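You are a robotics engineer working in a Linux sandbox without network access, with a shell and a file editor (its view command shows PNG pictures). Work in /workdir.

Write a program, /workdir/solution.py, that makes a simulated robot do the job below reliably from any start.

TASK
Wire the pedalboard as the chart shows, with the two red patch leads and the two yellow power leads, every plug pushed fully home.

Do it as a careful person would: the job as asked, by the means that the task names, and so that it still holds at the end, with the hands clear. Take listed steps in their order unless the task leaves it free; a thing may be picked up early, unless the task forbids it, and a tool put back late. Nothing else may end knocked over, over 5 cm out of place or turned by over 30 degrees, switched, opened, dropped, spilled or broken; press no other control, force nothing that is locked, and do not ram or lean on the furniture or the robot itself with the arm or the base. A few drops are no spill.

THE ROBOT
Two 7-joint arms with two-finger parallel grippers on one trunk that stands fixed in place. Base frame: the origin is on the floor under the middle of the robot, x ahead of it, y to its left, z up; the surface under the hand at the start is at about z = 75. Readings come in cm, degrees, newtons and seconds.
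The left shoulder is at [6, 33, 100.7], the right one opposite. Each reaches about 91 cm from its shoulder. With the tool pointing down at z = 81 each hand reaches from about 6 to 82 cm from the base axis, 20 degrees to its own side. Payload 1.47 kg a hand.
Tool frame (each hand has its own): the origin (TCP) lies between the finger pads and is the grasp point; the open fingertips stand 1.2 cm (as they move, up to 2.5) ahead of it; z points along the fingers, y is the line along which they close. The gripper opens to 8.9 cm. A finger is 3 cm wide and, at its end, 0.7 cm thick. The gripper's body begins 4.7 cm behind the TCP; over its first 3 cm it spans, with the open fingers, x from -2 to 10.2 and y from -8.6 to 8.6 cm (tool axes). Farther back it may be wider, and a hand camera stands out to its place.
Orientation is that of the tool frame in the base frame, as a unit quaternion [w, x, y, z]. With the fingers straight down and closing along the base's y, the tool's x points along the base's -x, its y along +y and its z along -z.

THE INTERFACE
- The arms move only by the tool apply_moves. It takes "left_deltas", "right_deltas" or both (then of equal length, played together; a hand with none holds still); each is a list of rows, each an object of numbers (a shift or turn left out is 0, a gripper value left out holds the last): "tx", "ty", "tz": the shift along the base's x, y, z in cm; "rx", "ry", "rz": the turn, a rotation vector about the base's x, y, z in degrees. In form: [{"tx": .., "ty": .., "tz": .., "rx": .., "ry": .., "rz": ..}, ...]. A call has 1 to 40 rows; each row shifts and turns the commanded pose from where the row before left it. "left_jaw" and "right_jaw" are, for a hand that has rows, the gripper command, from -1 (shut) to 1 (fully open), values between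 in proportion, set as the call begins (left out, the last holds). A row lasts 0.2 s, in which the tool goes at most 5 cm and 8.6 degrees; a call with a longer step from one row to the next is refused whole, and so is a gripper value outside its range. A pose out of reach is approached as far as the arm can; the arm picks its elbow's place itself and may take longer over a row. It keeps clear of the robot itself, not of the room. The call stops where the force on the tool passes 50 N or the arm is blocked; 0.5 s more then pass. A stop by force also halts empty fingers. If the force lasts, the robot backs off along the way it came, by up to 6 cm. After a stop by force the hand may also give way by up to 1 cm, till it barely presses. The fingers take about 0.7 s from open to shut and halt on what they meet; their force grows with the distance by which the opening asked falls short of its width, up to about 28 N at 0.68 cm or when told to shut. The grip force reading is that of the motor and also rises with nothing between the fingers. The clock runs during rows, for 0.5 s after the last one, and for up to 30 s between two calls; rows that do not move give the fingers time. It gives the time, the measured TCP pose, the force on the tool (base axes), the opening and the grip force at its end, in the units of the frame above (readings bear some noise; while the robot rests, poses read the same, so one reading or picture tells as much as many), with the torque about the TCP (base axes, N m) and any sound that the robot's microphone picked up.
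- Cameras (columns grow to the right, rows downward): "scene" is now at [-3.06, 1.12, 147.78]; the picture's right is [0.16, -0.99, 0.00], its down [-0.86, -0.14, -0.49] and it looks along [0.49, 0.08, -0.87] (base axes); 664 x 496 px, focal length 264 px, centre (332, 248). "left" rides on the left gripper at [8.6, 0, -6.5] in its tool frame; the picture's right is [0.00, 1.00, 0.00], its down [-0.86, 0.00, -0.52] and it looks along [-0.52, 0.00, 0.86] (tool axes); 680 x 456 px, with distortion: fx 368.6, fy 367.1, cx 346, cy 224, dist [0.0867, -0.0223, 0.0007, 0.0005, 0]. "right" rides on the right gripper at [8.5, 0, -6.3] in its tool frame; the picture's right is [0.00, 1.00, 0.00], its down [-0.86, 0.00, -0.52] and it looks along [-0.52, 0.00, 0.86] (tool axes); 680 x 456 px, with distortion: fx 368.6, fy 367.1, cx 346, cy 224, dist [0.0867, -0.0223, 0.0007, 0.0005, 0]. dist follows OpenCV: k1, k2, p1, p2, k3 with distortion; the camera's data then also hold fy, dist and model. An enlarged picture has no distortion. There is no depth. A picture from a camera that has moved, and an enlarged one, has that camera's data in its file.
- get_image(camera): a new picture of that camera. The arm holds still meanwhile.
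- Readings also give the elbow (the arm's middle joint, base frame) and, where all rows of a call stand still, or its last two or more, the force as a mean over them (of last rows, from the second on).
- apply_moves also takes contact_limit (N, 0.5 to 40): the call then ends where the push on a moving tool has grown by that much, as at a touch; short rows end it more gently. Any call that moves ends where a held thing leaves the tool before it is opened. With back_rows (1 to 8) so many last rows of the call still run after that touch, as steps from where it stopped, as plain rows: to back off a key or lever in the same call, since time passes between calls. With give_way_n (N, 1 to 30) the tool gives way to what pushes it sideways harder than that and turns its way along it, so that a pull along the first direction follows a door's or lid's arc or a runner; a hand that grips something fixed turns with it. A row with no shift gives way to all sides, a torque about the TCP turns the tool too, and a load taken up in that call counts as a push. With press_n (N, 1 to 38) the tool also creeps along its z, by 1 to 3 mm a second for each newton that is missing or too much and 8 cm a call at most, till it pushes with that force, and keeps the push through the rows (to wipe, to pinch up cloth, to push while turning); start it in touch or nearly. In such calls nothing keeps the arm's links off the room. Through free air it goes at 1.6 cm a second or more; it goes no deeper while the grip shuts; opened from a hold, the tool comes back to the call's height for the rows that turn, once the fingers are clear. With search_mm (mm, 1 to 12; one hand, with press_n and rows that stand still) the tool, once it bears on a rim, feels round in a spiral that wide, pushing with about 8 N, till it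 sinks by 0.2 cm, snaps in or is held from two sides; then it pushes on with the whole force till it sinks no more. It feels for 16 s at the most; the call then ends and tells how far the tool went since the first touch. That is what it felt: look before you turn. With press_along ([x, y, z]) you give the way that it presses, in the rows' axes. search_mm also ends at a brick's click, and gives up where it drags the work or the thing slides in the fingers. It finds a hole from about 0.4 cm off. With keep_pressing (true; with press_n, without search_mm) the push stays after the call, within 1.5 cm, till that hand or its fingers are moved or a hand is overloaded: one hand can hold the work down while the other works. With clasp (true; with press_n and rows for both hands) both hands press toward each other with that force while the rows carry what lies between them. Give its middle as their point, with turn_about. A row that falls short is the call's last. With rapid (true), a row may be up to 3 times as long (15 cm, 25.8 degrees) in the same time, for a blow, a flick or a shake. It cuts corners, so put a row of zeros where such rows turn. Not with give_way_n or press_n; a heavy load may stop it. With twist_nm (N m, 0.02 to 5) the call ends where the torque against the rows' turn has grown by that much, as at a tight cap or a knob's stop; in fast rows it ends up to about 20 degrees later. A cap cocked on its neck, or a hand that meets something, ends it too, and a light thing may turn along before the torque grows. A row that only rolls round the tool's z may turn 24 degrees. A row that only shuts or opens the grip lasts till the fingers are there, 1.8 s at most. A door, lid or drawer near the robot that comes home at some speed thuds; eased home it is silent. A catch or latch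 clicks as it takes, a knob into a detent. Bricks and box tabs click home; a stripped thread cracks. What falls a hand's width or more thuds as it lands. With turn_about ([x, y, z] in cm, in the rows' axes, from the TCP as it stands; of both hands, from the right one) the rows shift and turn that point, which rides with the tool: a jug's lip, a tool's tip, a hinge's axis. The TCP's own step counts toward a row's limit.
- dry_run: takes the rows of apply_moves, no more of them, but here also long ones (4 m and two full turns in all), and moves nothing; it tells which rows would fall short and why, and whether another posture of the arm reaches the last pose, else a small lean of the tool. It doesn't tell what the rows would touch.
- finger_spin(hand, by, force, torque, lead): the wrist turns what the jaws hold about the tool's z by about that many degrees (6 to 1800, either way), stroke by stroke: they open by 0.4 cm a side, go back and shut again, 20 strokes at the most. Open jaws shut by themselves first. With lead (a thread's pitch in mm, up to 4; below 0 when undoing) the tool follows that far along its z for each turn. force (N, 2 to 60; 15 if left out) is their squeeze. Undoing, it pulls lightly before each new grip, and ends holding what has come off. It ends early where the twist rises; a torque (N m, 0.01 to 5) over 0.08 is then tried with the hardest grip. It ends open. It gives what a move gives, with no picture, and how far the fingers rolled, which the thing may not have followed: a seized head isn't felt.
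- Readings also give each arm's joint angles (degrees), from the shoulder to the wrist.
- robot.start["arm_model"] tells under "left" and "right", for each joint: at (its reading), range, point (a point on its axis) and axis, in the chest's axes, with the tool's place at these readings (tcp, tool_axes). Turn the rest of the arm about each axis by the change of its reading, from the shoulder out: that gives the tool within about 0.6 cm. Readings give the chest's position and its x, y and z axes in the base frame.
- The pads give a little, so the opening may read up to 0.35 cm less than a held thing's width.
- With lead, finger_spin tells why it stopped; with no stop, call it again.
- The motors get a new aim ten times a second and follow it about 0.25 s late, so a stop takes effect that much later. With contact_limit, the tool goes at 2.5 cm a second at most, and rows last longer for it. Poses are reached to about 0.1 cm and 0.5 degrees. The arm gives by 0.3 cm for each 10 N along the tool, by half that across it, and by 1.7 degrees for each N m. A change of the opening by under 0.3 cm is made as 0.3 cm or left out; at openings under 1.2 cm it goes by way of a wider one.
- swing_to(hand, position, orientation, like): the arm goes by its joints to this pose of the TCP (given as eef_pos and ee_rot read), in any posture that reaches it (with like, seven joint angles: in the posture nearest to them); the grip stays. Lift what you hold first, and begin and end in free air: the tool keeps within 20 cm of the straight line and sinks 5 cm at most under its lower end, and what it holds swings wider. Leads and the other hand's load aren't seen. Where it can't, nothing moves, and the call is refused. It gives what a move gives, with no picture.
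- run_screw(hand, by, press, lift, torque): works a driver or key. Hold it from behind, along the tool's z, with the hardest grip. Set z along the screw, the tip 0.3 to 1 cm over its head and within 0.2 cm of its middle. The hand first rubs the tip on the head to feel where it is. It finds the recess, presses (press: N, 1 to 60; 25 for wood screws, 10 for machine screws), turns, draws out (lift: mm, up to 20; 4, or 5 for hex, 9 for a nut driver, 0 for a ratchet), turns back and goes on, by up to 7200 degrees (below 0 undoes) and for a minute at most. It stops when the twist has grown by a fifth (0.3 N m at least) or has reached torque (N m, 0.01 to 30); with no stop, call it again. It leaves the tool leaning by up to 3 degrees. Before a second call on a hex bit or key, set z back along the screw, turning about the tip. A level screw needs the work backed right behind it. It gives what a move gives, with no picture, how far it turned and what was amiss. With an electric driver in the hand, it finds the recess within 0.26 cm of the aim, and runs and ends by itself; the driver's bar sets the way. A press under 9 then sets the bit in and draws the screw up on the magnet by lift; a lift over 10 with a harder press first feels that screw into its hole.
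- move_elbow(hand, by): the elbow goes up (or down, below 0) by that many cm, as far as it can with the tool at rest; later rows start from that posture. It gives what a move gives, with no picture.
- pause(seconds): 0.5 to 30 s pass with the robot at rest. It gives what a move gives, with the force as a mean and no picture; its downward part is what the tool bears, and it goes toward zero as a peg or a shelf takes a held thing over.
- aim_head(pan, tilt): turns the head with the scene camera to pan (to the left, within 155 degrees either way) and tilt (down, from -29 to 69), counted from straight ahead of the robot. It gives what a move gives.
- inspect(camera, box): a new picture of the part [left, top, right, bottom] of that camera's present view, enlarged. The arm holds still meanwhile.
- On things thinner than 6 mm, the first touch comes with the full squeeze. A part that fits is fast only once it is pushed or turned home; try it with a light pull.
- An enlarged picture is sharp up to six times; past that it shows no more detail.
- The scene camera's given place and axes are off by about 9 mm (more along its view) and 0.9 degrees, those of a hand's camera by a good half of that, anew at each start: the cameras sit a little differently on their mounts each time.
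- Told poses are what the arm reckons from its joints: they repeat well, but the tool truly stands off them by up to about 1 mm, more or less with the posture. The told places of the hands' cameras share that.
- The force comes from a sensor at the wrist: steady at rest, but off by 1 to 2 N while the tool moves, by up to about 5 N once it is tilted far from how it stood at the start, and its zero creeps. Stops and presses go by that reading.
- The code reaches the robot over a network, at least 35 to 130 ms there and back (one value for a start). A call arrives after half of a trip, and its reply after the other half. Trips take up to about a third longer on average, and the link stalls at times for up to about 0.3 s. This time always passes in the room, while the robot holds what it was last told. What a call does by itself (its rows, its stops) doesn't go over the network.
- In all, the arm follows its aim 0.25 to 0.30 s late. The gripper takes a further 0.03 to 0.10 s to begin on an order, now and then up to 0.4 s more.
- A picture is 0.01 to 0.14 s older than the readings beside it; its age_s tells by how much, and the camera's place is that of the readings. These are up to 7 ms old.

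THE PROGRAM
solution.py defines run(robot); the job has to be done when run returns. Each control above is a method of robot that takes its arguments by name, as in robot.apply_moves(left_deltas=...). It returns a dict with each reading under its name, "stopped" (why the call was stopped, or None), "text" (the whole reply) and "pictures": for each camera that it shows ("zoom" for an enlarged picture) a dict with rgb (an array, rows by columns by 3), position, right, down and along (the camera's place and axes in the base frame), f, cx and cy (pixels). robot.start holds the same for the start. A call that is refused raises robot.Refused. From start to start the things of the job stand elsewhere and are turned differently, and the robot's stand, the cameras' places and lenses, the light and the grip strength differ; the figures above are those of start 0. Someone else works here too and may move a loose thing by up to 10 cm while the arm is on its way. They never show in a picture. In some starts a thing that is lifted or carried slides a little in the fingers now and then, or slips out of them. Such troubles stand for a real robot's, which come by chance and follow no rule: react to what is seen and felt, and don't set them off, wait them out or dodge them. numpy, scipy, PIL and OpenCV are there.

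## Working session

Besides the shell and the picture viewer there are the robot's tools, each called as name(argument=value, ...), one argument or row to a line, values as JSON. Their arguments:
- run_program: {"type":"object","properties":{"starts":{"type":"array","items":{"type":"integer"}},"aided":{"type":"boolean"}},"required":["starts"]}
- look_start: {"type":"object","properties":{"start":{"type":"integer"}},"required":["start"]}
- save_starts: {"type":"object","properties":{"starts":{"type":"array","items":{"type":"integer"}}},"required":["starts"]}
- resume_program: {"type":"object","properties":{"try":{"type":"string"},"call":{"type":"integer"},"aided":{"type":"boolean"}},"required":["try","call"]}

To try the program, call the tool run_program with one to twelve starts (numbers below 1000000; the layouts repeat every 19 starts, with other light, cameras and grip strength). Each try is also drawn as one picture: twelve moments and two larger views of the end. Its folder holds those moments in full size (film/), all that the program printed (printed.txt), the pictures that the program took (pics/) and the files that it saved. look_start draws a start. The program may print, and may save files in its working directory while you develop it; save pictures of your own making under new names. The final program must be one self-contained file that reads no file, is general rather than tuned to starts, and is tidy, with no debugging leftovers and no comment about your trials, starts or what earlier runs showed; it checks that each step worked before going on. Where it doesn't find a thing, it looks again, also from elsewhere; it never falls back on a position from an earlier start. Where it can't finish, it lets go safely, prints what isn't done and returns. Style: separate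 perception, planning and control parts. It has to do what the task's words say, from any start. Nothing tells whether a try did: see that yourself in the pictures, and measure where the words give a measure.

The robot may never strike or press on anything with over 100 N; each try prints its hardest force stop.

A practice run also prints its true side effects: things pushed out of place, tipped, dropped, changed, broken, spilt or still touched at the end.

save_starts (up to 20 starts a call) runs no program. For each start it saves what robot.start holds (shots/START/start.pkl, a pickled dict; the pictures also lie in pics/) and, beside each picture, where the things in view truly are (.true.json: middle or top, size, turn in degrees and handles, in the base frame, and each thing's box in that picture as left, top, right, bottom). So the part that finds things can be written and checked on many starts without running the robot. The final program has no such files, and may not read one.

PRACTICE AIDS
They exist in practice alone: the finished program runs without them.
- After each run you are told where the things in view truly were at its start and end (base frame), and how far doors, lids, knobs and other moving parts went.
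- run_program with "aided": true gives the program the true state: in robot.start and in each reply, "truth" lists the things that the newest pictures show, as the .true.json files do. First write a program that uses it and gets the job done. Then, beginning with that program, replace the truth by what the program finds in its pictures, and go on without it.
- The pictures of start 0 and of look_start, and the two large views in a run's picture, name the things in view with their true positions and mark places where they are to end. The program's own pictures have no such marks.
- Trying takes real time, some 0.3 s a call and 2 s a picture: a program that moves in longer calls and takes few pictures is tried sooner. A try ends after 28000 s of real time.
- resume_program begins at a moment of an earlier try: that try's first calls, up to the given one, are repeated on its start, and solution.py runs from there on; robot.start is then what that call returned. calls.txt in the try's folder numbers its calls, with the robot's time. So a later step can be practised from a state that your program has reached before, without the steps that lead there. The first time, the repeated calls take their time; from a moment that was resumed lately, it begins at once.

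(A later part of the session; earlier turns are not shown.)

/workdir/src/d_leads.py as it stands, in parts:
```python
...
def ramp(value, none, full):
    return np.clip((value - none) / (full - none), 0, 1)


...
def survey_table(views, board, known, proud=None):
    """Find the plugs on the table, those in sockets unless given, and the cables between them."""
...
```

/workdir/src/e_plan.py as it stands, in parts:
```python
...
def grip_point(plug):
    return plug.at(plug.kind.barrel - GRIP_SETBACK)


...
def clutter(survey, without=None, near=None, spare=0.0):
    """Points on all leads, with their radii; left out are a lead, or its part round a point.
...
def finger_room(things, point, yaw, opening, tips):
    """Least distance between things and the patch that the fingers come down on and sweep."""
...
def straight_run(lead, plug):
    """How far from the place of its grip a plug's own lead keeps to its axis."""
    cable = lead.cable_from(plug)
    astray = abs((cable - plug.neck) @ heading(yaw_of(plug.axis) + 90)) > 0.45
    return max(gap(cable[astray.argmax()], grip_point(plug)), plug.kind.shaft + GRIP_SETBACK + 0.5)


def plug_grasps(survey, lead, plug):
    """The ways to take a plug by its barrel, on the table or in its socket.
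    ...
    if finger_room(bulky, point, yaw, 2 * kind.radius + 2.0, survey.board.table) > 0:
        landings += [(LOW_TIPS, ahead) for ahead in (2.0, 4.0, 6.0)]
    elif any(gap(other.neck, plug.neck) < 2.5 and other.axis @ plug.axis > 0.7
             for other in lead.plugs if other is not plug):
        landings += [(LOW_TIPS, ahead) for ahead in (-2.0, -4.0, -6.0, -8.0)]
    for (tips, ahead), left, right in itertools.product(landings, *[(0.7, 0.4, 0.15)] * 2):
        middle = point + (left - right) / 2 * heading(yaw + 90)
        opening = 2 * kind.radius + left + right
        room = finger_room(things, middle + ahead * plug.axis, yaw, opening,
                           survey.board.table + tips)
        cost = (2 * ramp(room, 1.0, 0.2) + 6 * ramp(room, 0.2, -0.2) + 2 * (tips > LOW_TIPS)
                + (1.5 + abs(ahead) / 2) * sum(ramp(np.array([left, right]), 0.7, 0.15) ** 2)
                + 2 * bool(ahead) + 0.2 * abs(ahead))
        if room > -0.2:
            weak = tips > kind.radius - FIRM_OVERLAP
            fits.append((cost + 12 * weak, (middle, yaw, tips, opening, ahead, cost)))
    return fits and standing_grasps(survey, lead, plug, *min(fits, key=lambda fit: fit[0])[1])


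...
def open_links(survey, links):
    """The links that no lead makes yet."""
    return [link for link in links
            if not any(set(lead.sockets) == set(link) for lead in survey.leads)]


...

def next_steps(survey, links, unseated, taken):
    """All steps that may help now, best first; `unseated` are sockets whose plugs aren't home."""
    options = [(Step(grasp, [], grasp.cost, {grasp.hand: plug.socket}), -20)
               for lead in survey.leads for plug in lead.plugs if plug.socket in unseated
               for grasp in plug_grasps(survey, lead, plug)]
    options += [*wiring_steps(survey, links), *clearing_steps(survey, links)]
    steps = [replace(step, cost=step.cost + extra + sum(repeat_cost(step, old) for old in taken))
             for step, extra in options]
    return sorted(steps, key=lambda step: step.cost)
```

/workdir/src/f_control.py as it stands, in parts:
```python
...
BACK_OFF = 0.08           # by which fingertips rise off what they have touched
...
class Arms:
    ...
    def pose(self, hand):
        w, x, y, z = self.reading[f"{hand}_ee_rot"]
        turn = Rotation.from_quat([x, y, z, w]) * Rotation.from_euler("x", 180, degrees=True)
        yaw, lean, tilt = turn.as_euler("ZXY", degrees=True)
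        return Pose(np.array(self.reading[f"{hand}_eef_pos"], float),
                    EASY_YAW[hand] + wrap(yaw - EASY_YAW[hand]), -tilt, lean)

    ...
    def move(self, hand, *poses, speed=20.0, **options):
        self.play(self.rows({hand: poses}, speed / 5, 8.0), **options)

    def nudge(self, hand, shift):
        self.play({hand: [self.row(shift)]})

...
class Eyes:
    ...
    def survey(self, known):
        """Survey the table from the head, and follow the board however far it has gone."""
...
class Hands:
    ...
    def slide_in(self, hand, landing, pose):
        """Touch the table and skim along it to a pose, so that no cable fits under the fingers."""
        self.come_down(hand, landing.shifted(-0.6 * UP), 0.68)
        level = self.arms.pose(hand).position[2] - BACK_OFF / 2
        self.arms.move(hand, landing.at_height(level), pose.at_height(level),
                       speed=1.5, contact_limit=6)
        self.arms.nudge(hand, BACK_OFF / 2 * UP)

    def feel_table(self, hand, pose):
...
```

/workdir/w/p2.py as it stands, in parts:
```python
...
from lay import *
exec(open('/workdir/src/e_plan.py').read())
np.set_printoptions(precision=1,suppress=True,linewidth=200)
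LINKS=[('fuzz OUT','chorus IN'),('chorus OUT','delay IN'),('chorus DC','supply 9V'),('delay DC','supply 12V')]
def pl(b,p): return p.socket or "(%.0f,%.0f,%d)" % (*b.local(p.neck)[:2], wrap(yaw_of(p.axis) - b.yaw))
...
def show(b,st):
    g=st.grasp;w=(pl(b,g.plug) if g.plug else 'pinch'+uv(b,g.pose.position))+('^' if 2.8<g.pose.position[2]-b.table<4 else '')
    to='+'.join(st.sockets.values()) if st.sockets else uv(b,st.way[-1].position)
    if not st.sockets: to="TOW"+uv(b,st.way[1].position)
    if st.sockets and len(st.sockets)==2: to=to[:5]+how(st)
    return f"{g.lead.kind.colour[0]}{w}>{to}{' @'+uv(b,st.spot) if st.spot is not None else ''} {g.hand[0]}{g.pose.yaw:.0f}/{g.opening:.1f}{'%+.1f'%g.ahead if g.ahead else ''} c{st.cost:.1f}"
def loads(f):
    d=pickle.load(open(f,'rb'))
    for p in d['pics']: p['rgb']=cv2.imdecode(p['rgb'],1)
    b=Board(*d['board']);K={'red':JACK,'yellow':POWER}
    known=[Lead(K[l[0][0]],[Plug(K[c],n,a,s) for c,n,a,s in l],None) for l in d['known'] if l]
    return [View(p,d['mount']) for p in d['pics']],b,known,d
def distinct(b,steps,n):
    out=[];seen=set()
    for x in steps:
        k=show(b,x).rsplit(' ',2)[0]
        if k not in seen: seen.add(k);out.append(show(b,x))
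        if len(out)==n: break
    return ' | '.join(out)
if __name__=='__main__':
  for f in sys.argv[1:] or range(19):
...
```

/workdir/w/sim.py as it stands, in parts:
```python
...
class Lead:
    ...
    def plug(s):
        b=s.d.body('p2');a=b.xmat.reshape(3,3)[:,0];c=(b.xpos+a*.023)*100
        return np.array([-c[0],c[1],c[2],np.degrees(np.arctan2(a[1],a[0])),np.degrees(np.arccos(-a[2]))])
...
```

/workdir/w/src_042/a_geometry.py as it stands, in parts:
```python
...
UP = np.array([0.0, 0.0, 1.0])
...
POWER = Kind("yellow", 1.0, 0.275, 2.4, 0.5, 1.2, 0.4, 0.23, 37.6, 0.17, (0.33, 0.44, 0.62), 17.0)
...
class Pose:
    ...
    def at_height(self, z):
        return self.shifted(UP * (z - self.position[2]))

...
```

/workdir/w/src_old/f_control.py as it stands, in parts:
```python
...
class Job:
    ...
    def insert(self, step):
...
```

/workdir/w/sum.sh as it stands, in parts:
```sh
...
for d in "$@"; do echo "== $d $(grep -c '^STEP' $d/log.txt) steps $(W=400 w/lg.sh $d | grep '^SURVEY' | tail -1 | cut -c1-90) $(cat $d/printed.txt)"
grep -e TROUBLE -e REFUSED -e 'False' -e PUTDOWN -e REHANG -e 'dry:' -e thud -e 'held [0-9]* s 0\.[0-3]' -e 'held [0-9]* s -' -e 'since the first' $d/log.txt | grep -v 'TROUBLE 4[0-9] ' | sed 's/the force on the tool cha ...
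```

run_program(
  starts=[2,21,40,59,78,97,116,135,154,173,192,211],
  aided=true,
)

```text
start 2: the program ran to its end; ended at 115 s after 60 calls; force stops 0; side effects: none; picture: runs/048_start2/film.png
truly, at the start (base frame, cm): red patch lead middle [41.2, 9.7, 75.4]; jack plug middle [42.3, 0.1, 75.7], turned 169.0 degrees; jack plug middle [36.4, 1.3, 75.7], turned 169.0 degrees; red patch lead middle [42.3, -23.0, 75.4]; jack plug middle [36.8, -15.0, 75.7], turned 16.0 degrees; jack plug middle [42.6, -13.4, 75.7], turned 16.0 degrees; yellow power lead middle [27.5, 1.1, 75.2]; power plug middle [28.6, -10.3, 75.5], turned 177.0 degrees; power plug middle [22.6, -10.0, 75.5], turned 177.0 degrees; yellow power lead middle [26.9, -12.3, 75.3]; power plug middle [23.4, -0.8, 75.5], turned -2.0 degrees; power plug middle [29.4, -1.0, 75.5], turned -2.0 degrees; pedalboard middle [53.7, -2.6, 79.7], turned -89.0 degrees
truly, at the end (base frame, cm): red patch lead middle [41.2, 9.7, 75.4]; jack plug middle [42.3, 0.1, 75.7], turned 169.0 degrees; jack plug middle [36.4, 1.3, 75.7], turned 169.0 degrees; jack plug middle [36.8, -15.0, 75.7], turned 16.0 degrees; jack plug middle [42.6, -13.4, 75.7], turned 16.0 degrees; yellow power lead middle [27.5, 1.1, 75.2]; power plug middle [28.6, -10.3, 75.5], turned 177.0 degrees; power plug middle [22.6, -10.0, 75.5], turned 177.0 degrees; yellow power lead middle [26.9, -12.3, 75.3]; power plug middle [23.4, -0.8, 75.5], turned -2.0 degrees; power plug middle [29.4, -1.0, 75.5], turned -2.0 degrees; pedalboard middle [53.7, -2.6, 79.7], turned -89.0 degrees; switch rack middle [44.9, -50.0, 75.5], turned -90.0 degrees

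start 21: the program ran to its end; ended at 118 s after 60 calls; force stops 0; side effects: none; picture: runs/048_start21/film.png
truly, at the start (base frame, cm): red patch lead middle [41.2, 9.7, 75.4]; jack plug middle [42.3, 0.1, 75.7], turned 169.0 degrees; jack plug middle [36.4, 1.3, 75.7], turned 169.0 degrees; red patch lead middle [42.3, -23.0, 75.4]; jack plug middle [36.8, -15.0, 75.7], turned 16.0 degrees; jack plug middle [42.6, -13.4, 75.7], turned 16.0 degrees; yellow power lead middle [27.5, 1.1, 75.2]; power plug middle [28.6, -10.3, 75.5], turned 177.0 degrees; power plug middle [22.6, -10.0, 75.5], turned 177.0 degrees; yellow power lead middle [26.9, -12.3, 75.3]; power plug middle [23.4, -0.8, 75.5], turned -2.0 degrees; power plug middle [29.4, -1.0, 75.5], turned -2.0 degrees; pedalboard middle [53.7, -2.6, 79.7], turned -89.0 degrees
truly, at the end (base frame, cm): red patch lead middle [41.2, 9.7, 75.4]; jack plug middle [42.3, 0.1, 75.7], turned 169.0 degrees; jack plug middle [36.4, 1.3, 75.7], turned 169.0 degrees; red patch lead middle [42.3, -23.0, 75.4]; jack plug middle [36.8, -15.0, 75.7], turned 16.0 degrees; jack plug middle [42.6, -13.4, 75.7], turned 16.0 degrees; yellow power lead middle [27.5, 1.1, 75.2]; power plug middle [28.6, -10.3, 75.5], turned 177.0 degrees; power plug middle [22.6, -10.0, 75.5], turned 177.0 degrees; yellow power lead middle [26.9, -12.3, 75.3]; power plug middle [23.4, -0.8, 75.5], turned -2.0 degrees; power plug middle [29.4, -1.0, 75.5], turned -2.0 degrees; pedalboard middle [53.7, -2.6, 79.7], turned -89.0 degrees; switch rack middle [44.9, -50.0, 75.5], turned -90.0 degrees; orange key switch middle [49.1, -47.8, 76.5], turned -90.0 degrees

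start 40: the program ran to its end; ended at 157 s after 69 calls; force stops 0; side effects: pedal power a is still touched; picture: runs/048_start40/film.png
truly, at the start (base frame, cm): red patch lead middle [41.2, 9.7, 75.4]; jack plug middle [42.3, 0.1, 75.7], turned 169.0 degrees; jack plug middle [36.4, 1.3, 75.7], turned 169.0 degrees; red patch lead middle [42.3, -23.0, 75.4]; jack plug middle [36.8, -15.0, 75.7], turned 16.0 degrees; jack plug middle [42.6, -13.4, 75.7], turned 16.0 degrees; yellow power lead middle [27.5, 1.1, 75.2]; power plug middle [28.6, -10.3, 75.5], turned 177.0 degrees; power plug middle [22.6, -10.0, 75.5], turned 177.0 degrees; yellow power lead middle [26.9, -12.3, 75.3]; power plug middle [23.4, -0.8, 75.5], turned -2.0 degrees; power plug middle [29.4, -1.0, 75.5], turned -2.0 degrees; pedalboard middle [53.7, -2.6, 79.7], turned -89.0 degrees; purple key switch middle [40.7, -47.8, 76.5], turned -180.0 degrees; orange key switch middle [49.1, -47.8, 76.5], turned -90.0 degrees; wiring chart middle [75.8, 2.8, 88.3], turned -98.0 degrees
truly, at the end (base frame, cm): red patch lead middle [41.2, 9.7, 75.4]; jack plug middle [42.3, 0.1, 75.7], turned 169.0 degrees; jack plug middle [36.5, 1.3, 75.7], turned 170.0 degrees; red patch lead middle [42.3, -23.0, 75.4]; jack plug middle [36.8, -15.0, 75.7], turned 16.0 degrees; jack plug middle [42.6, -13.4, 75.7], turned 16.0 degrees; yellow power lead middle [29.7, -4.7, 113.2]; power plug middle [28.6, -10.0, 127.6], turned 179.0 degrees; power plug middle [28.5, -4.3, 92.5], turned -7.0 degrees; yellow power lead middle [25.6, -12.7, 75.3]; power plug middle [23.7, -1.0, 75.5], turned -6.0 degrees; power plug middle [25.9, -1.7, 75.5], turned 7.0 degrees

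start 59: the program ran to its end; ended at 116 s after 61 calls; force stops 0; side effects: none; picture: runs/048_start59/film.png
truly, at the start (base frame, cm): red patch lead middle [41.2, 9.7, 75.4]; jack plug middle [42.3, 0.1, 75.7], turned 169.0 degrees; jack plug middle [36.4, 1.3, 75.7], turned 169.0 degrees; red patch lead middle [42.3, -23.0, 75.4]; jack plug middle [36.8, -15.0, 75.7], turned 16.0 degrees; jack plug middle [42.6, -13.4, 75.7], turned 16.0 degrees; yellow power lead middle [27.5, 1.1, 75.2]; power plug middle [28.6, -10.3, 75.5], turned 177.0 degrees; power plug middle [22.6, -10.0, 75.5], turned 177.0 degrees; yellow power lead middle [26.9, -12.3, 75.3]; power plug middle [23.4, -0.8, 75.5], turned -2.0 degrees; power plug middle [29.4, -1.0, 75.5], turned -2.0 degrees; pedalboard middle [53.7, -2.6, 79.7], turned -89.0 degrees; purple key switch middle [40.7, -47.8, 76.5], turned -180.0 degrees; orange key switch middle [49.1, -47.8, 76.5], turned -90.0 degrees; switch rack middle [44.9, -50.0, 75.5], turned -90.0 degrees
truly, at the end (base frame, cm): red patch lead middle [41.2, 9.7, 75.4]; jack plug middle [42.3, 0.1, 75.7], turned 169.0 degrees; jack plug middle [36.4, 1.3, 75.7], turned 169.0 degrees; red patch lead middle [42.3, -23.0, 75.4]; jack plug middle [36.8, -15.0, 75.7], turned 16.0 degrees; jack plug middle [42.6, -13.4, 75.7], turned 16.0 degrees; yellow power lead middle [27.5, 1.1, 75.2]; power plug middle [28.6, -10.3, 75.5], turned 177.0 degrees; power plug middle [22.6, -10.0, 75.5], turned 177.0 degrees; yellow power lead middle [26.9, -12.3, 75.3]; power plug middle [23.4, -0.8, 75.5], turned -2.0 degrees; power plug middle [29.4, -1.0, 75.5], turned -2.0 degrees; pedalboard middle [53.7, -2.6, 79.7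], turned -89.0 degrees; purple key switch middle [40.7, -47.8, 76.5], turned -180.0 degrees; blue key switch middle [44.9, -52.2, 76.5], turned 0.0 degrees; switch rack middle [44.9, -50.0, 75.5], turned -90.0 degrees

start 78: the program ran to its end; ended at 120 s after 61 calls; force stops 0; side effects: none; picture: runs/048_start78/film.png
truly, at the start (base frame, cm): red patch lead middle [41.2, 9.7, 75.4]; jack plug middle [42.3, 0.1, 75.7], turned 169.0 degrees; jack plug middle [36.4, 1.3, 75.7], turned 169.0 degrees; red patch lead middle [42.3, -23.0, 75.4]; jack plug middle [36.8, -15.0, 75.7], turned 16.0 degrees; jack plug middle [42.6, -13.4, 75.7], turned 16.0 degrees; yellow power lead middle [27.5, 1.1, 75.2]; power plug middle [28.6, -10.3, 75.5], turned 177.0 degrees; power plug middle [22.6, -10.0, 75.5], turned 177.0 degrees; yellow power lead middle [26.9, -12.3, 75.3]; power plug middle [23.4, -0.8, 75.5], turned -2.0 degrees; power plug middle [29.4, -1.0, 75.5], turned -2.0 degrees; pedalboard middle [53.7, -2.6, 79.7], turned -89.0 degrees; purple key switch middle [40.7, -47.8, 76.5], turned -180.0 degrees; orange key switch middle [49.1, -47.8, 76.5], turned -90.0 degrees; switch rack middle [44.9, -50.0, 75.5], turned -90.0 degrees
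truly, at the end (base frame, cm): red patch lead middle [41.2, 9.7, 75.4]; jack plug middle [42.3, 0.1, 75.7], turned 169.0 degrees; jack plug middle [36.4, 1.3, 75.7], turned 169.0 degrees; red patch lead middle [42.3, -23.0, 75.4]; jack plug middle [36.8, -15.0, 75.7], turned 16.0 degrees; jack plug middle [42.6, -13.4, 75.7], turned 16.0 degrees; yellow power lead middle [27.8, 0.8, 75.2]; power plug middle [26.6, -10.1, 75.5], turned 156.0 degrees; power plug middle [22.6, -10.0, 75.5], turned 177.0 degrees; yellow power lead middle [26.9, -12.3, 75.3]; power plug middle [23.4, -0.8, 75.5], turned -2.0 degrees; power plug middle [29.4, -1.0, 75.5], turned -3.0 degrees; pedalboard middle [53.7, -2.6, 79.7], turned -89.0 degrees; purple key switch middle [40.7, -47.8, 76.5], turned -180.0 degrees; blue key switch middle [44.9, -52.2, 76.5], turned 0.0 degrees; switch rack middle [44.9, -50.0, 75.5], turned -90.0 degrees

start 97: the program ran to its end; ended at 153 s after 67 calls; force stops 0; side effects: pedal power a is still touched; picture: runs/048_start97/film.png
truly, at the start (base frame, cm): red patch lead middle [41.2, 9.7, 75.4]; jack plug middle [42.3, 0.1, 75.7], turned 169.0 degrees; jack plug middle [36.4, 1.3, 75.7], turned 169.0 degrees; red patch lead middle [42.3, -23.0, 75.4]; jack plug middle [36.8, -15.0, 75.7], turned 16.0 degrees; jack plug middle [42.6, -13.4, 75.7], turned 16.0 degrees; yellow power lead middle [27.5, 1.1, 75.2]; power plug middle [28.6, -10.3, 75.5], turned 177.0 degrees; power plug middle [22.6, -10.0, 75.5], turned 177.0 degrees; yellow power lead middle [26.9, -12.3, 75.3]; power plug middle [23.4, -0.8, 75.5], turned -2.0 degrees; power plug middle [29.4, -1.0, 75.5], turned -2.0 degrees; pedalboard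 middle [53.7, -2.6, 79.7], turned -89.0 degrees; purple key switch middle [40.7, -47.8, 76.5], turned -180.0 degrees; orange key switch middle [49.1, -47.8, 76.5], turned -90.0 degrees; switch rack middle [44.9, -50.0, 75.5], turned -90.0 degrees
truly, at the end (base frame, cm): red patch lead middle [41.2, 9.7, 75.4]; jack plug middle [42.3, 0.1, 75.7], turned 169.0 degrees; jack plug middle [36.4, 1.3, 75.7], turned 169.0 degrees; red patch lead middle [42.3, -23.0, 75.4]; jack plug middle [36.8, -15.0, 75.7], turned 16.0 degrees; jack plug middle [42.6, -13.4, 75.7], turned 16.0 degrees; yellow power lead middle [29.6, -4.5, 113.0]; power plug middle [28.5, -10.0, 127.7], turned 180.0 degrees; power plug middle [28.1, -4.4, 92.5], turned 7.0 degrees; yellow power lead middle [28.5, -11.5, 75.3]; power plug middle [29.0, -0.1, 75.5], turned -27.0 degrees; power plug middle [34.6, -1.1, 75.5], turned -17.0 degrees

start 116: the program ran to its end; ended at 156 s after 71 calls; force stops 0; side effects: pedal power a is still touched; picture: runs/048_start116/film.png
truly, at the start (base frame, cm): red patch lead middle [41.2, 9.7, 75.4]; jack plug middle [42.3, 0.1, 75.7], turned 169.0 degrees; jack plug middle [36.4, 1.3, 75.7], turned 169.0 degrees; red patch lead middle [42.3, -23.0, 75.4]; jack plug middle [36.8, -15.0, 75.7], turned 16.0 degrees; jack plug middle [42.6, -13.4, 75.7], turned 16.0 degrees; yellow power lead middle [27.5, 1.1, 75.2]; power plug middle [28.6, -10.3, 75.5], turned 177.0 degrees; power plug middle [22.6, -10.0, 75.5], turned 177.0 degrees; yellow power lead middle [26.9, -12.3, 75.3]; power plug middle [23.4, -0.8, 75.5], turned -2.0 degrees; power plug middle [29.4, -1.0, 75.5], turned -2.0 degrees; pedalboard middle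 [53.7, -2.7, 79.7], turned -89.0 degrees; wiring chart middle [75.8, 2.8, 88.3], turned -98.0 degrees
truly, at the end (base frame, cm): red patch lead middle [41.2, 9.7, 75.4]; jack plug middle [42.3, 0.1, 75.7], turned 169.0 degrees; jack plug middle [36.4, 1.3, 75.7], turned 169.0 degrees; red patch lead middle [42.3, -23.0, 75.4]; jack plug middle [36.8, -15.0, 75.7], turned 16.0 degrees; jack plug middle [42.6, -13.4, 75.7], turned 16.0 degrees; yellow power lead middle [29.8, -4.8, 113.2]; power plug middle [28.6, -10.1, 127.6], turned 178.0 degrees; power plug middle [28.6, -4.4, 92.5], turned -7.0 degrees; yellow power lead middle [27.1, -12.9, 75.3]; power plug middle [26.4, -1.9, 75.5], turned -18.0 degrees; power plug middle [27.8, -1.3, 75.5], turned 2.0 degrees

start 135: the program ran to its end; ended at 150 s after 69 calls; force stops 0; side effects: pedal power a on the floor; pedal power b is still touched; picture: runs/048_start135/film.png
truly, at the start (base frame, cm): red patch lead middle [41.2, 9.7, 75.4]; jack plug middle [42.3, 0.1, 75.7], turned 169.0 degrees; jack plug middle [36.4, 1.3, 75.7], turned 169.0 degrees; red patch lead middle [42.3, -23.0, 75.4]; jack plug middle [36.8, -15.0, 75.7], turned 16.0 degrees; jack plug middle [42.6, -13.4, 75.7], turned 16.0 degrees; yellow power lead middle [27.5, 1.1, 75.2]; power plug middle [28.6, -10.3, 75.5], turned 177.0 degrees; power plug middle [22.6, -10.0, 75.5], turned 177.0 degrees; yellow power lead middle [26.9, -12.3, 75.3]; power plug middle [23.4, -0.8, 75.5], turned -2.0 degrees; power plug middle [29.4, -1.0, 75.5], turned -2.0 degrees; pedalboard middle [53.7, -2.6, 79.7], turned -89.0 degrees; purple key switch middle [40.7, -47.8, 76.5], turned -180.0 degrees; orange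 key switch middle [49.1, -47.8, 76.5], turned -90.0 degrees; switch rack middle [44.9, -50.0, 75.5], turned -90.0 degrees
truly, at the end (base frame, cm): red patch lead middle [41.2, 9.7, 75.4]; jack plug middle [42.3, 0.1, 75.7], turned 169.0 degrees; jack plug middle [36.4, 1.3, 75.7], turned 169.0 degrees; red patch lead middle [42.3, -23.0, 75.4]; jack plug middle [36.8, -15.0, 75.7], turned 16.0 degrees; jack plug middle [42.6, -13.4, 75.7], turned 16.0 degrees; yellow power lead middle [16.1, 20.1, 2.7]; power plug middle [28.5, 20.2, 0.5], turned -96.0 degrees; power plug middle [20.5, 7.3, 5.1], turned -149.0 degrees; yellow power lead middle [29.4, 4.2, 113.1]; power plug middle [28.0, 3.8, 92.4], turned 170.0 degrees; power plug middle [28.6, 10.2, 127.7], turned 3.0 degrees; purple key switch middle [40.7, -47.8, 76.5], turned -180.0 degrees; blue key switch middle [44.9, -52.2, 76.5], turned 0.0 degrees; switch rack middle [44.9, -50.0, 75.5], turned -90.0 degrees; orange key switch middle [49.1, -47.8, 76.5], turned -90.0 degrees

start 154: the program ran to its end; ended at 116 s after 63 calls; force stops 0; side effects: none; picture: runs/048_start154/film.png
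truly, at the start (base frame, cm): red patch lead middle [41.2, 9.7, 75.4]; jack plug middle [42.3, 0.1, 75.7], turned 169.0 degrees; jack plug middle [36.4, 1.3, 75.7], turned 169.0 degrees; red patch lead middle [42.3, -23.0, 75.4]; jack plug middle [36.8, -15.0, 75.7], turned 16.0 degrees; jack plug middle [42.6, -13.4, 75.7], turned 16.0 degrees; yellow power lead middle [27.5, 1.1, 75.2]; power plug middle [28.6, -10.3, 75.5], turned 177.0 degrees; power plug middle [22.6, -10.0, 75.5], turned 177.0 degrees; yellow power lead middle [26.9, -12.3, 75.3]; power plug middle [23.4, -0.8, 75.5], turned -2.0 degrees; power plug middle [29.4, -1.0, 75.5], turned -2.0 degrees; pedalboard middle [53.7, -2.6, 79.7], turned -89.0 degrees; purple key switch middle [40.7, -47.8, 76.5], turned -180.0 degrees; orange key switch middle [49.1, -47.8, 76.5], turned -90.0 degrees; switch rack middle [44.9, -50.0, 75.5], turned -90.0 degrees
truly, at the end (base frame, cm): red patch lead middle [41.2, 9.7, 75.4]; jack plug middle [42.3, 0.1, 75.7], turned 169.0 degrees; jack plug middle [36.4, 1.3, 75.7], turned 169.0 degrees; red patch lead middle [42.3, -23.0, 75.4]; jack plug middle [36.8, -15.0, 75.7], turned 16.0 degrees; jack plug middle [42.6, -13.4, 75.7], turned 16.0 degrees; yellow power lead middle [27.5, 1.1, 75.2]; power plug middle [28.6, -10.3, 75.5], turned 177.0 degrees; power plug middle [22.6, -10.0, 75.5], turned 177.0 degrees; yellow power lead middle [26.9, -12.3, 75.3]; power plug middle [23.4, -0.8, 75.5], turned -2.0 degrees; power plug middle [29.4, -1.0, 75.5], turned -2.0 degrees; pedalboard middle [53.7, -2.6, 79.7], turned -89.0 degrees; purple key switch middle [40.7, -47.8, 76.5], turned -180.0 degrees; blue key switch middle [44.9, -52.2, 76.5],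 turned 0.0 degrees; switch rack middle [44.9, -50.0, 75.5], turned -90.0 degrees

start 173: the program ran to its end; ended at 152 s after 69 calls; force stops 0; side effects: pedal power a is still touched; picture: runs/048_start173/film.png
truly, at the start (base frame, cm): red patch lead middle [41.2, 9.7, 75.4]; jack plug middle [42.3, 0.1, 75.7], turned 169.0 degrees; jack plug middle [36.4, 1.3, 75.7], turned 169.0 degrees; red patch lead middle [42.3, -23.0, 75.4]; jack plug middle [36.8, -15.0, 75.7], turned 16.0 degrees; jack plug middle [42.6, -13.4, 75.7], turned 16.0 degrees; yellow power lead middle [27.5, 1.1, 75.2]; power plug middle [28.6, -10.3, 75.5], turned 177.0 degrees; power plug middle [22.6, -10.0, 75.5], turned 177.0 degrees; yellow power lead middle [26.9, -12.3, 75.3]; power plug middle [23.4, -0.8, 75.5], turned -2.0 degrees; power plug middle [29.4, -1.0, 75.5], turned -2.0 degrees; pedalboard middle [53.7, -2.6, 79.7], turned -89.0 degrees
truly, at the end (base frame, cm): red patch lead middle [41.2, 9.7, 75.4]; jack plug middle [42.3, 0.1, 75.7], turned 169.0 degrees; jack plug middle [36.4, 1.3, 75.7], turned 170.0 degrees; red patch lead middle [42.3, -23.0, 75.4]; jack plug middle [36.8, -15.0, 75.7], turned 16.0 degrees; jack plug middle [42.6, -13.4, 75.7], turned 16.0 degrees; yellow power lead middle [29.8, -4.7, 113.3]; power plug middle [28.6, -10.1, 127.8], turned 179.0 degrees; power plug middle [28.5, -4.3, 92.6], turned -5.0 degrees; yellow power lead middle [25.7, -12.6, 75.3]; power plug middle [21.3, -1.6, 75.5], turned 6.0 degrees; power plug middle [23.9, -1.6, 75.5], turned 19.0 degrees

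start 192: the program ran to its end; ended at 158 s after 70 calls; force stops 0; side effects: pedal power a is still touched; picture: runs/048_start192/film.png
truly, at the start (base frame, cm): red patch lead middle [41.2, 9.7, 75.4]; jack plug middle [42.3, 0.1, 75.7], turned 169.0 degrees; jack plug middle [36.4, 1.3, 75.7], turned 169.0 degrees; red patch lead middle [42.3, -23.0, 75.4]; jack plug middle [36.8, -15.0, 75.7], turned 16.0 degrees; jack plug middle [42.6, -13.4, 75.7], turned 16.0 degrees; yellow power lead middle [27.5, 1.1, 75.2]; power plug middle [28.6, -10.3, 75.5], turned 177.0 degrees; power plug middle [22.6, -10.0, 75.5], turned 177.0 degrees; yellow power lead middle [26.9, -12.3, 75.3]; power plug middle [23.4, -0.8, 75.5], turned -2.0 degrees; power plug middle [29.4, -1.0, 75.5], turned -2.0 degrees; pedalboard middle [53.7, -2.6, 79.7], turned -89.0 degrees
truly, at the end (base frame, cm): red patch lead middle [41.1, 9.7, 75.4]; jack plug middle [42.3, 0.1, 75.7], turned 169.0 degrees; jack plug middle [36.6, 1.3, 75.7], turned 172.0 degrees; red patch lead middle [42.3, -23.0, 75.4]; jack plug middle [36.8, -15.0, 75.7], turned 16.0 degrees; jack plug middle [42.6, -13.4, 75.7], turned 16.0 degrees; yellow power lead middle [29.5, -5.0, 113.2]; power plug middle [28.6, -10.3, 127.7], turned -175.0 degrees; power plug middle [28.2, -4.7, 92.5], turned -9.0 degrees; yellow power lead middle [29.3, -13.8, 75.3]; power plug middle [23.9, -3.7, 75.5], turned 0.0 degrees; power plug middle [33.0, -1.2, 75.5], turned -7.0 degrees

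start 211: the program ran to its end; ended at 149 s after 68 calls; force stops 0; side effects: pedal power a is still touched; picture: runs/048_start211/film.png
truly, at the start (base frame, cm): red patch lead middle [41.2, 9.7, 75.4]; jack plug middle [42.3, 0.1, 75.7], turned 169.0 degrees; jack plug middle [36.4, 1.3, 75.7], turned 169.0 degrees; red patch lead middle [42.3, -23.0, 75.4]; jack plug middle [36.8, -15.0, 75.7], turned 16.0 degrees; jack plug middle [42.6, -13.4, 75.7], turned 16.0 degrees; yellow power lead middle [27.5, 1.1, 75.2]; power plug middle [28.6, -10.3, 75.5], turned 177.0 degrees; power plug middle [22.6, -10.0, 75.5], turned 177.0 degrees; yellow power lead middle [26.9, -12.3, 75.3]; power plug middle [23.4, -0.8, 75.5], turned -2.0 degrees; power plug middle [29.4, -1.0, 75.5], turned -2.0 degrees; pedalboard middle [53.7, -2.6, 79.7], turned -89.0 degrees; purple key switch middle [40.7, -47.8, 76.5], turned -180.0 degrees; orange key switch middle [49.1, -47.8, 76.5], turned -90.0 degrees; switch rack middle [44.9, -50.0, 75.5], turned -90.0 degrees
truly, at the end (base frame, cm): red patch lead middle [41.2, 9.7, 75.4]; jack plug middle [42.3, 0.1, 75.7], turned 169.0 degrees; jack plug middle [36.5, 1.2, 75.7], turned 171.0 degrees; red patch lead middle [42.3, -23.0, 75.4]; jack plug middle [36.8, -15.0, 75.7], turned 16.0 degrees; jack plug middle [42.6, -13.4, 75.7], turned 16.0 degrees; yellow power lead middle [29.7, -4.9, 112.8]; power plug middle [28.6, -10.4, 127.6], turned 179.0 degrees; power plug middle [28.2, -4.8, 92.4], turned 6.0 degrees; yellow power lead middle [28.5, -13.1, 75.3]; power plug middle [25.7, -2.1, 75.5], turned -13.0 degrees; power plug middle [34.5, -1.7, 75.5], turned -19.0 degrees
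```

```bash
cd /workdir; for d in runs/048_*; do echo "== $d $(grep -e VARIANT -e STEP -e TROUBLE -e '  z' -e thud -e close -e down $d/log.txt | sed 's/the force on the tool changed.*/TOUCH/; s/-> chorus.*//; s/\(0\.[0-9][0-9]\)[0-9]*/\1/g; s/stopped in//' | tr '\n' ' ' | tr -s ' ' | cut -c1-330)"; done; grep -n "FINGER_" src/a_geometry.py
```

```text
== runs/048_start116  TROUBLE 42 row 11 (left hand): TOUCH down 0.10 VARIANT L STEP y (19.0,-6.1,-96) right -94/2.1 AHEAD6.0 close (19.1,-6.0,-97) TROUBLE 61 row 13 (right hand): TOUCH down 0.08 z 0.02 [-0.1 0. -0.3] 
== runs/048_start135  TROUBLE 43 row 10 (left hand): TOUCH down 0.10 VARIANT R STEP y (18.2,1.1,88) left 90/2.1 AHEAD6.0 close (18.1,1.1,89) TROUBLE 59 row 12 (left hand): TOUCH down 0.06 z -0.01 [-0.1 0.2 -0.3] [67] ['heard: thud, thud'] 
== runs/048_start154  TROUBLE 42 row 11 (left hand): TOUCH down 0.10 VARIANT R STEP y (18.2,1.1,89) left 90/2.1 AHEAD6.0 close (18.1,1.0,89) TROUBLE 60 row 12 (left hand): TOUCH down 0.06 TROUBLE 62 row 3 (left hand): TOUCH 
== runs/048_start173  TROUBLE 43 row 9 (left hand): TOUCH down 0.12 VARIANT L STEP y (19.1,-6.1,-96) right -94/2.1 AHEAD6.0 close (19.1,-6.0,-97) TROUBLE 59 row 12 (right hand): TOUCH down 0.06 z 0.00 [-0.2 0. -0.1] 
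== runs/048_start192  TROUBLE 41 row 10 (left hand): TOUCH down 0.10 VARIANT L STEP y (19.1,-6.1,-95) right -94/2.1 AHEAD6.0 close (19.0,-5.9,-97) TROUBLE 60 row 12 (right hand): TOUCH down 0.09 z 0.0 [ 0. -0.3 0.6] 
== runs/048_start2  TROUBLE 41 row 10 (left hand): TOUCH down 0.10 VARIANT L STEP y (19.1,-6.0,-95) right -94/2.1 AHEAD6.0 close (19.1,-6.0,-97) TROUBLE 57 row 12 (right hand): TOUCH down 0.10 TROUBLE 59 row 5 (right hand): TOUCH 
== runs/048_start21  TROUBLE 41 row 11 (left hand): TOUCH down 0.12 VARIANT L STEP y (19.1,-6.1,-96) right -95/2.1 AHEAD6.0 close (19.1,-6.0,-97) TROUBLE 57 row 12 (right hand): TOUCH down 0.09 TROUBLE 59 row 3 (right hand): TOUCH 
== runs/048_start211  TROUBLE 42 row 10 (left hand): TOUCH down 0.10 VARIANT L STEP y (19.0,-6.1,-94) right -93/2.1 AHEAD6.0 close (19.1,-6.0,-98) TROUBLE 58 row 12 (right hand): TOUCH down 0.01 z 0.0 [-0.1 -0.1 -0.4] 
== runs/048_start40  TROUBLE 41 row 11 (left hand): TOUCH down 0.07 VARIANT L STEP y (19.0,-6.1,-96) right -94/2.1 AHEAD6.0 close (19.0,-6.1,-98) TROUBLE 59 row 12 (right hand): TOUCH down 0.08 z 0.04 [-0.3 0.2 -0.2] 
== runs/048_start59  TROUBLE 42 row 11 (left hand): TOUCH down 0.09 VARIANT R STEP y (18.1,1.1,88) left 90/2.1 AHEAD6.0 close (18.1,1.0,89) TROUBLE 58 row 12 (left hand): TOUCH down 0.09 TROUBLE 60 row 3 (left hand): TOUCH 
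== runs/048_start78  TROUBLE 42 row 10 (left hand): TOUCH down 0.04 VARIANT R STEP y (18.2,1.1,88) left 90/2.1 AHEAD6.0 close (18.2,1.1,90) TROUBLE 58 row 12 (left hand): TOUCH down 0.12 TROUBLE 60 row 15 (left hand): TOUCH 
== runs/048_start97  TROUBLE 41 row 11 (left hand): TOUCH down 0.07 VARIANT L STEP y (19.0,-6.1,-95) right -94/2.1 AHEAD6.0 close (19.0,-6.0,-97) TROUBLE 57 row 12 (right hand): TOUCH down 0.12 z 0.05 [-0.2 -0.2 0.2] 
66:FINGER_REACH = 2.52       # from the TCP to the tips of nearly shut fingers
67:FINGER_HALF_WIDTH = 1.5
68:FINGER_THICKNESS = 0.7
```

```bash
cd /workdir && python3 - <<'E'
def sub(f,a,b):
    s=open(f).read(); assert s.count(a)==1,(f,a,s.count(a)); open(f,'w').write(s.replace(a,b))
D,E,F='src/d_leads.py','src/e_plan.py','src/f_control.py'
sub(F,'''        level = self.arms.pose(hand).position[2] - BACK_OFF / 2
        self.arms.move(hand, landing.at_height(level), pose.at_height(level),
                       speed=1.5, contact_limit=6)
        self.arms.nudge(hand, BACK_OFF / 2 * UP)
''','''        level = self.arms.pose(hand).position[2] + BACK_OFF / 4
        self.arms.move(hand, pose.at_height(level), speed=1.5, contact_limit=6)
''')
sub(E,'''        room = finger_room(things, middle + ahead * plug.axis, yaw, opening,
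                           survey.board.table + tips)
''','''        room, final_room = (finger_room(things, middle + by * plug.axis, yaw, opening,
                                        survey.board.table + tips) for by in (ahead, 0.0))
''')
sub(E,'''                + 2 * bool(ahead) + 0.2 * abs(ahead))
''','''                + (2 + 4 * ramp(final_room, -0.3, -1.0)) * bool(ahead) + 0.2 * abs(ahead))
''')
E
cat > /tmp/t.py <<'E'
import sys,glob; sys.path.insert(0,'/workdir/w')
from p2 import *
for f in sorted(glob.glob('runs/048_*/sv02.pkl'))[:12]:
    V,b,known,d=loads(f); s=survey_table(V,b,known)
    out=[]
    for l in s.leads:
        if l.kind is POWER:
            for p in l.plugs:
                g=plug_grasps(s,l,p)
                if g:
                    g=min(g,key=lambda g:g.cost); th=clutter(s,l,grip_point(p),straight_run(l,p))
                    out.append("%s %.1f%+.0f room %.2f c%.1f"%(pl(b,p),g.opening,g.ahead,finger_room(th,g.pose.position,g.pose.yaw,g.opening,b.table+0.1),g.cost))
    print(f[5:18],' | '.join(sorted(out)))
E
python3 /tmp/t.py; python3 w/tile.py /tmp/a.png 6 0.42 $(for d in runs/048_start{40,97,116,173,192,211,135}; do for f in a_took b_lifted c_hung; do echo $d/$f.jpg; done; done)
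```

```text
048_start116/ (18,1,88) 2.1+6 room -1.09 c10.3 | (19,-6,-96) 2.1+6 room -0.53 c7.4 | (24,1,89) 1.8+6 room -0.83 c12.9 | (25,-6,-95) 1.8+6 room -0.61 c12.8
048_start135/ (18,1,88) 2.1+6 room -0.99 c10.4 | (19,-6,-96) 2.1+6 room -0.72 c8.5 | (24,1,88) 2.4+0 room -1.30 c2.0 | (25,-6,-96) 2.4+0 room -1.29 c2.0
048_start154/ (18,1,89) 2.1+6 room -0.97 c9.9 | (19,-6,-95) 2.1+6 room -0.55 c8.3 | (24,1,88) 2.1+6 room -1.06 c12.4 | (25,-6,-96) 1.8+6 room -0.61 c12.5
048_start173/ (18,1,90) 2.1+6 room -1.04 c10.0 | (19,-6,-96) 2.1+6 room -0.65 c8.2 | (24,1,89) 1.8+6 room -0.89 c13.0 | (25,-6,-96) 2.4+0 room -1.15 c2.0
048_start192/ (18,1,88) 2.1+6 room -0.91 c11.0 | (19,-6,-95) 2.1+6 room -0.54 c7.6 | (24,1,89) 2.1+6 room -1.09 c12.9 | (25,-6,-96) 1.8+6 room -0.57 c13.7
048_start2/sv (18,1,88) 2.1+6 room -0.96 c10.3 | (19,-6,-95) 2.1+6 room -0.79 c9.1 | (24,1,88) 1.8+6 room -0.95 c13.9 | (25,-6,-94) 2.4+0 room -1.21 c2.0
048_start21/s (18,1,90) 2.1+6 room -1.08 c10.4 | (19,-6,-96) 2.1+6 room -0.62 c7.9 | (24,1,89) 2.1+6 room -0.99 c12.5 | (25,-6,-96) 1.8+6 room -0.63 c13.0
048_start211/ (18,1,89) 2.1+6 room -0.95 c11.4 | (19,-6,-94) 2.1+6 room -0.76 c10.3 | (24,1,88) 2.4+0 room -1.31 c2.0 | (25,-6,-95) 1.8+6 room -0.54 c13.2
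048_start40/s (18,1,88) 2.1+6 room -1.01 c10.1 | (19,-6,-96) 2.1+6 room -0.48 c7.3 | (24,1,89) 2.1+6 room -1.01 c10.6 | (25,-6,-96) 1.8+6 room -0.68 c11.9
048_start59/s (18,1,88) 2.1+6 room -0.95 c10.2 | (19,-6,-95) 2.1+6 room -0.74 c10.1 | (24,1,87) 2.4+0 room -1.31 c2.0 | (25,-6,-96) 2.4+0 room -1.00 c2.0
048_start78/s (18,1,88) 2.1+6 room -1.06 c10.5 | (19,-6,-96) 2.1+6 room -0.78 c9.3 | (24,1,88) 2.4+0 room -1.47 c2.0 | (25,-6,-96) 1.8+6 room -0.60 c12.6
048_start97/s (18,1,89) 2.1+6 room -0.90 c9.8 | (19,-6,-95) 2.1+6 room -0.70 c8.7 | (24,1,88) 1.8+6 room -1.01 c14.0 | (25,-6,-95) 2.4+0 room -1.13 c2.0
```

View /tmp/a.png

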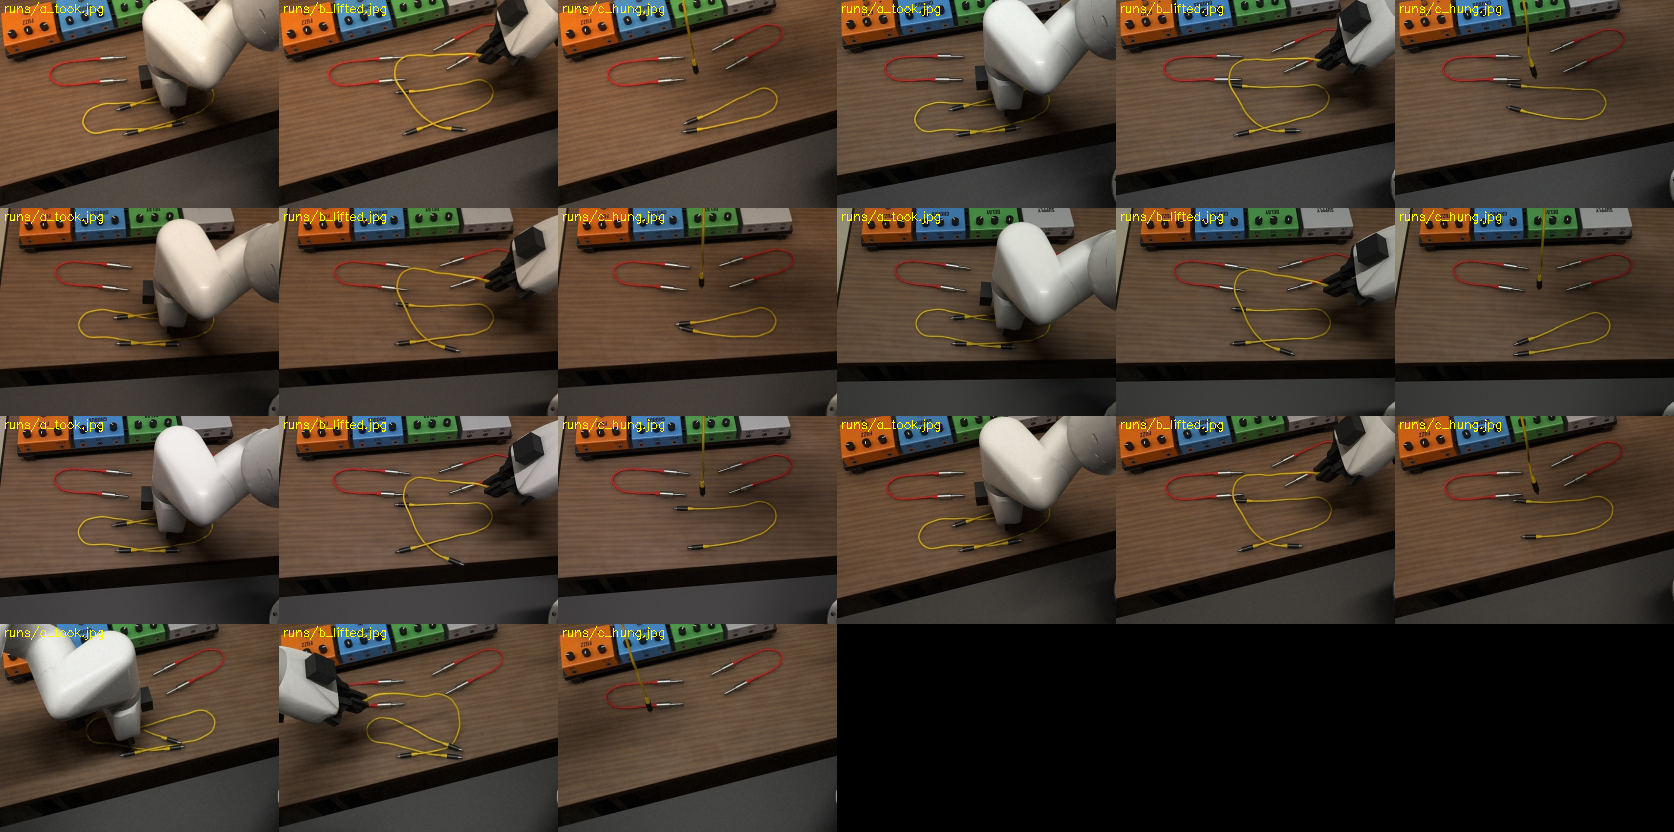

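```bash
cd /workdir && sed -i 's/(2 + 4 \* ramp(final_room, -0.3, -1.0))/(2 + 5 * ramp(final_room, -0.7, -1.0))/' src/e_plan.py && nproc && cat w/lay.py && ls -d runs/04[0124]_* runs/039* | xargs -n1 basename | tr '\n' ' '
cat > w/cmp.py <<'E'
import sys,glob; sys.path.insert(0,'/workdir/w')
from p2 import *
import multiprocessing as mp
OLD=dict(globals()); exec(open('/workdir/w/src_042/e_plan.py').read(),OLD)
def one(f):
    try:
        V,b,known,d=loads(f); s=survey_table(V,b,known)
        if not open_links(s,LINKS): return None
        a=OLD['next_steps'](s,LINKS,[],[]); n=next_steps(s,LINKS,[],[])
        k=lambda st: show(b,st[0]) if st else 'none'
        key=lambda st: re.sub(r' @\S+| c[-\d.]+$','',k(st))
        tag='*' if n and len(n[0].way)>1 and n[0].way[-3:][0].tilt and len(n[0].sockets or [])==2 else ' '
        if key(a)!=key(n) or tag=='*' or '-a' in sys.argv: return f"{f[5:]} L{int(f.split('start')[1].split('/')[0])%19} {k(a)}  ==>{tag} {distinct(b,n,2)}"
    except Exception as e: return f+' ERR '+repr(e)
import re
if __name__=='__main__':
    with mp.Pool(8) as p:
        for r in p.imap(one,[f for f in sys.argv[1:] if f!='-a']):
            if r: print(r,flush=True)
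E
time OMP_NUM_THREADS=1 python3 w/cmp.py runs/04[012]_*/sv*.pkl runs/039_*/sv*.pkl 2>&1 | grep -v sv01
```

```text
2
import sys,time; sys.path.insert(0,'/workdir/w')
from data import *
for f in ('a_geometry','b_board','c_chart','d_leads'): exec(open(f'/workdir/src/{f}.py').read())
C=pickle.load(open('/workdir/w/cal19.pkl','rb'))
def layout(n):
    L=load(n);b=Board(*C[n]['board']);V=[View(p,C[n]['scene']) for t,r,p in L if t=='tile']
    return V,b
def plan_view(V,b,step=.16):
    u,v=np.arange(-3,30,step),np.arange(40,-38,-step);P=b.at(u[:,None],v[None],.45)
    im=np.zeros(P.shape,np.float32);best=np.zeros(P.shape[:2])
    for x in V:
        m=x.margin(P);c=x.sample(P);c*=105/max(np.median(c[m>0]),40);im[m>best]=c[m>best];best=np.maximum(best,m)
    return np.clip(im,0,255).astype(np.uint8),lambda u,v:(int((40-v)/step),int((u+3)/step))
if __name__=='__main__':
  ims=[]
  for n in range(19):
    if n not in C: continue
    V,b=layout(n);im,px=plan_view(V,b)
    for v0,c in ((14.8,1),(10,1),(2.4,-1),(-2.4,-1)): cv2.line(im,px(12.2,v0+c*12.3),px(10.3,v0+c*18),(0,255,255),1)
    cv2.putText(im,str(n),(5,25),0,.9,(255,255,255),2);ims.append(im)
  sheet(ims,4)
039_start154 039_start192 039_start228 039_start230 039_start233 039_start249 040_start266 040_start267 040_start268 040_start269 040_start270 040_start271 040_start272 040_start273 040_start274 040_start275 040_start276 040_start277 041_start266 041_start274 041_start275 041_start277 042_start278 042_start279 042_start280 042_start281 042_start282 042_start283 042_start284 042_start286 042_start287 042_start288 042_start289 042_start295 044_start306 044_start325 044_start344 044_start363 044_start382 044_start401 
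Still running in the background as job /tmp/bash_jobs.1000/118f7522b28a (pid 19018).
```

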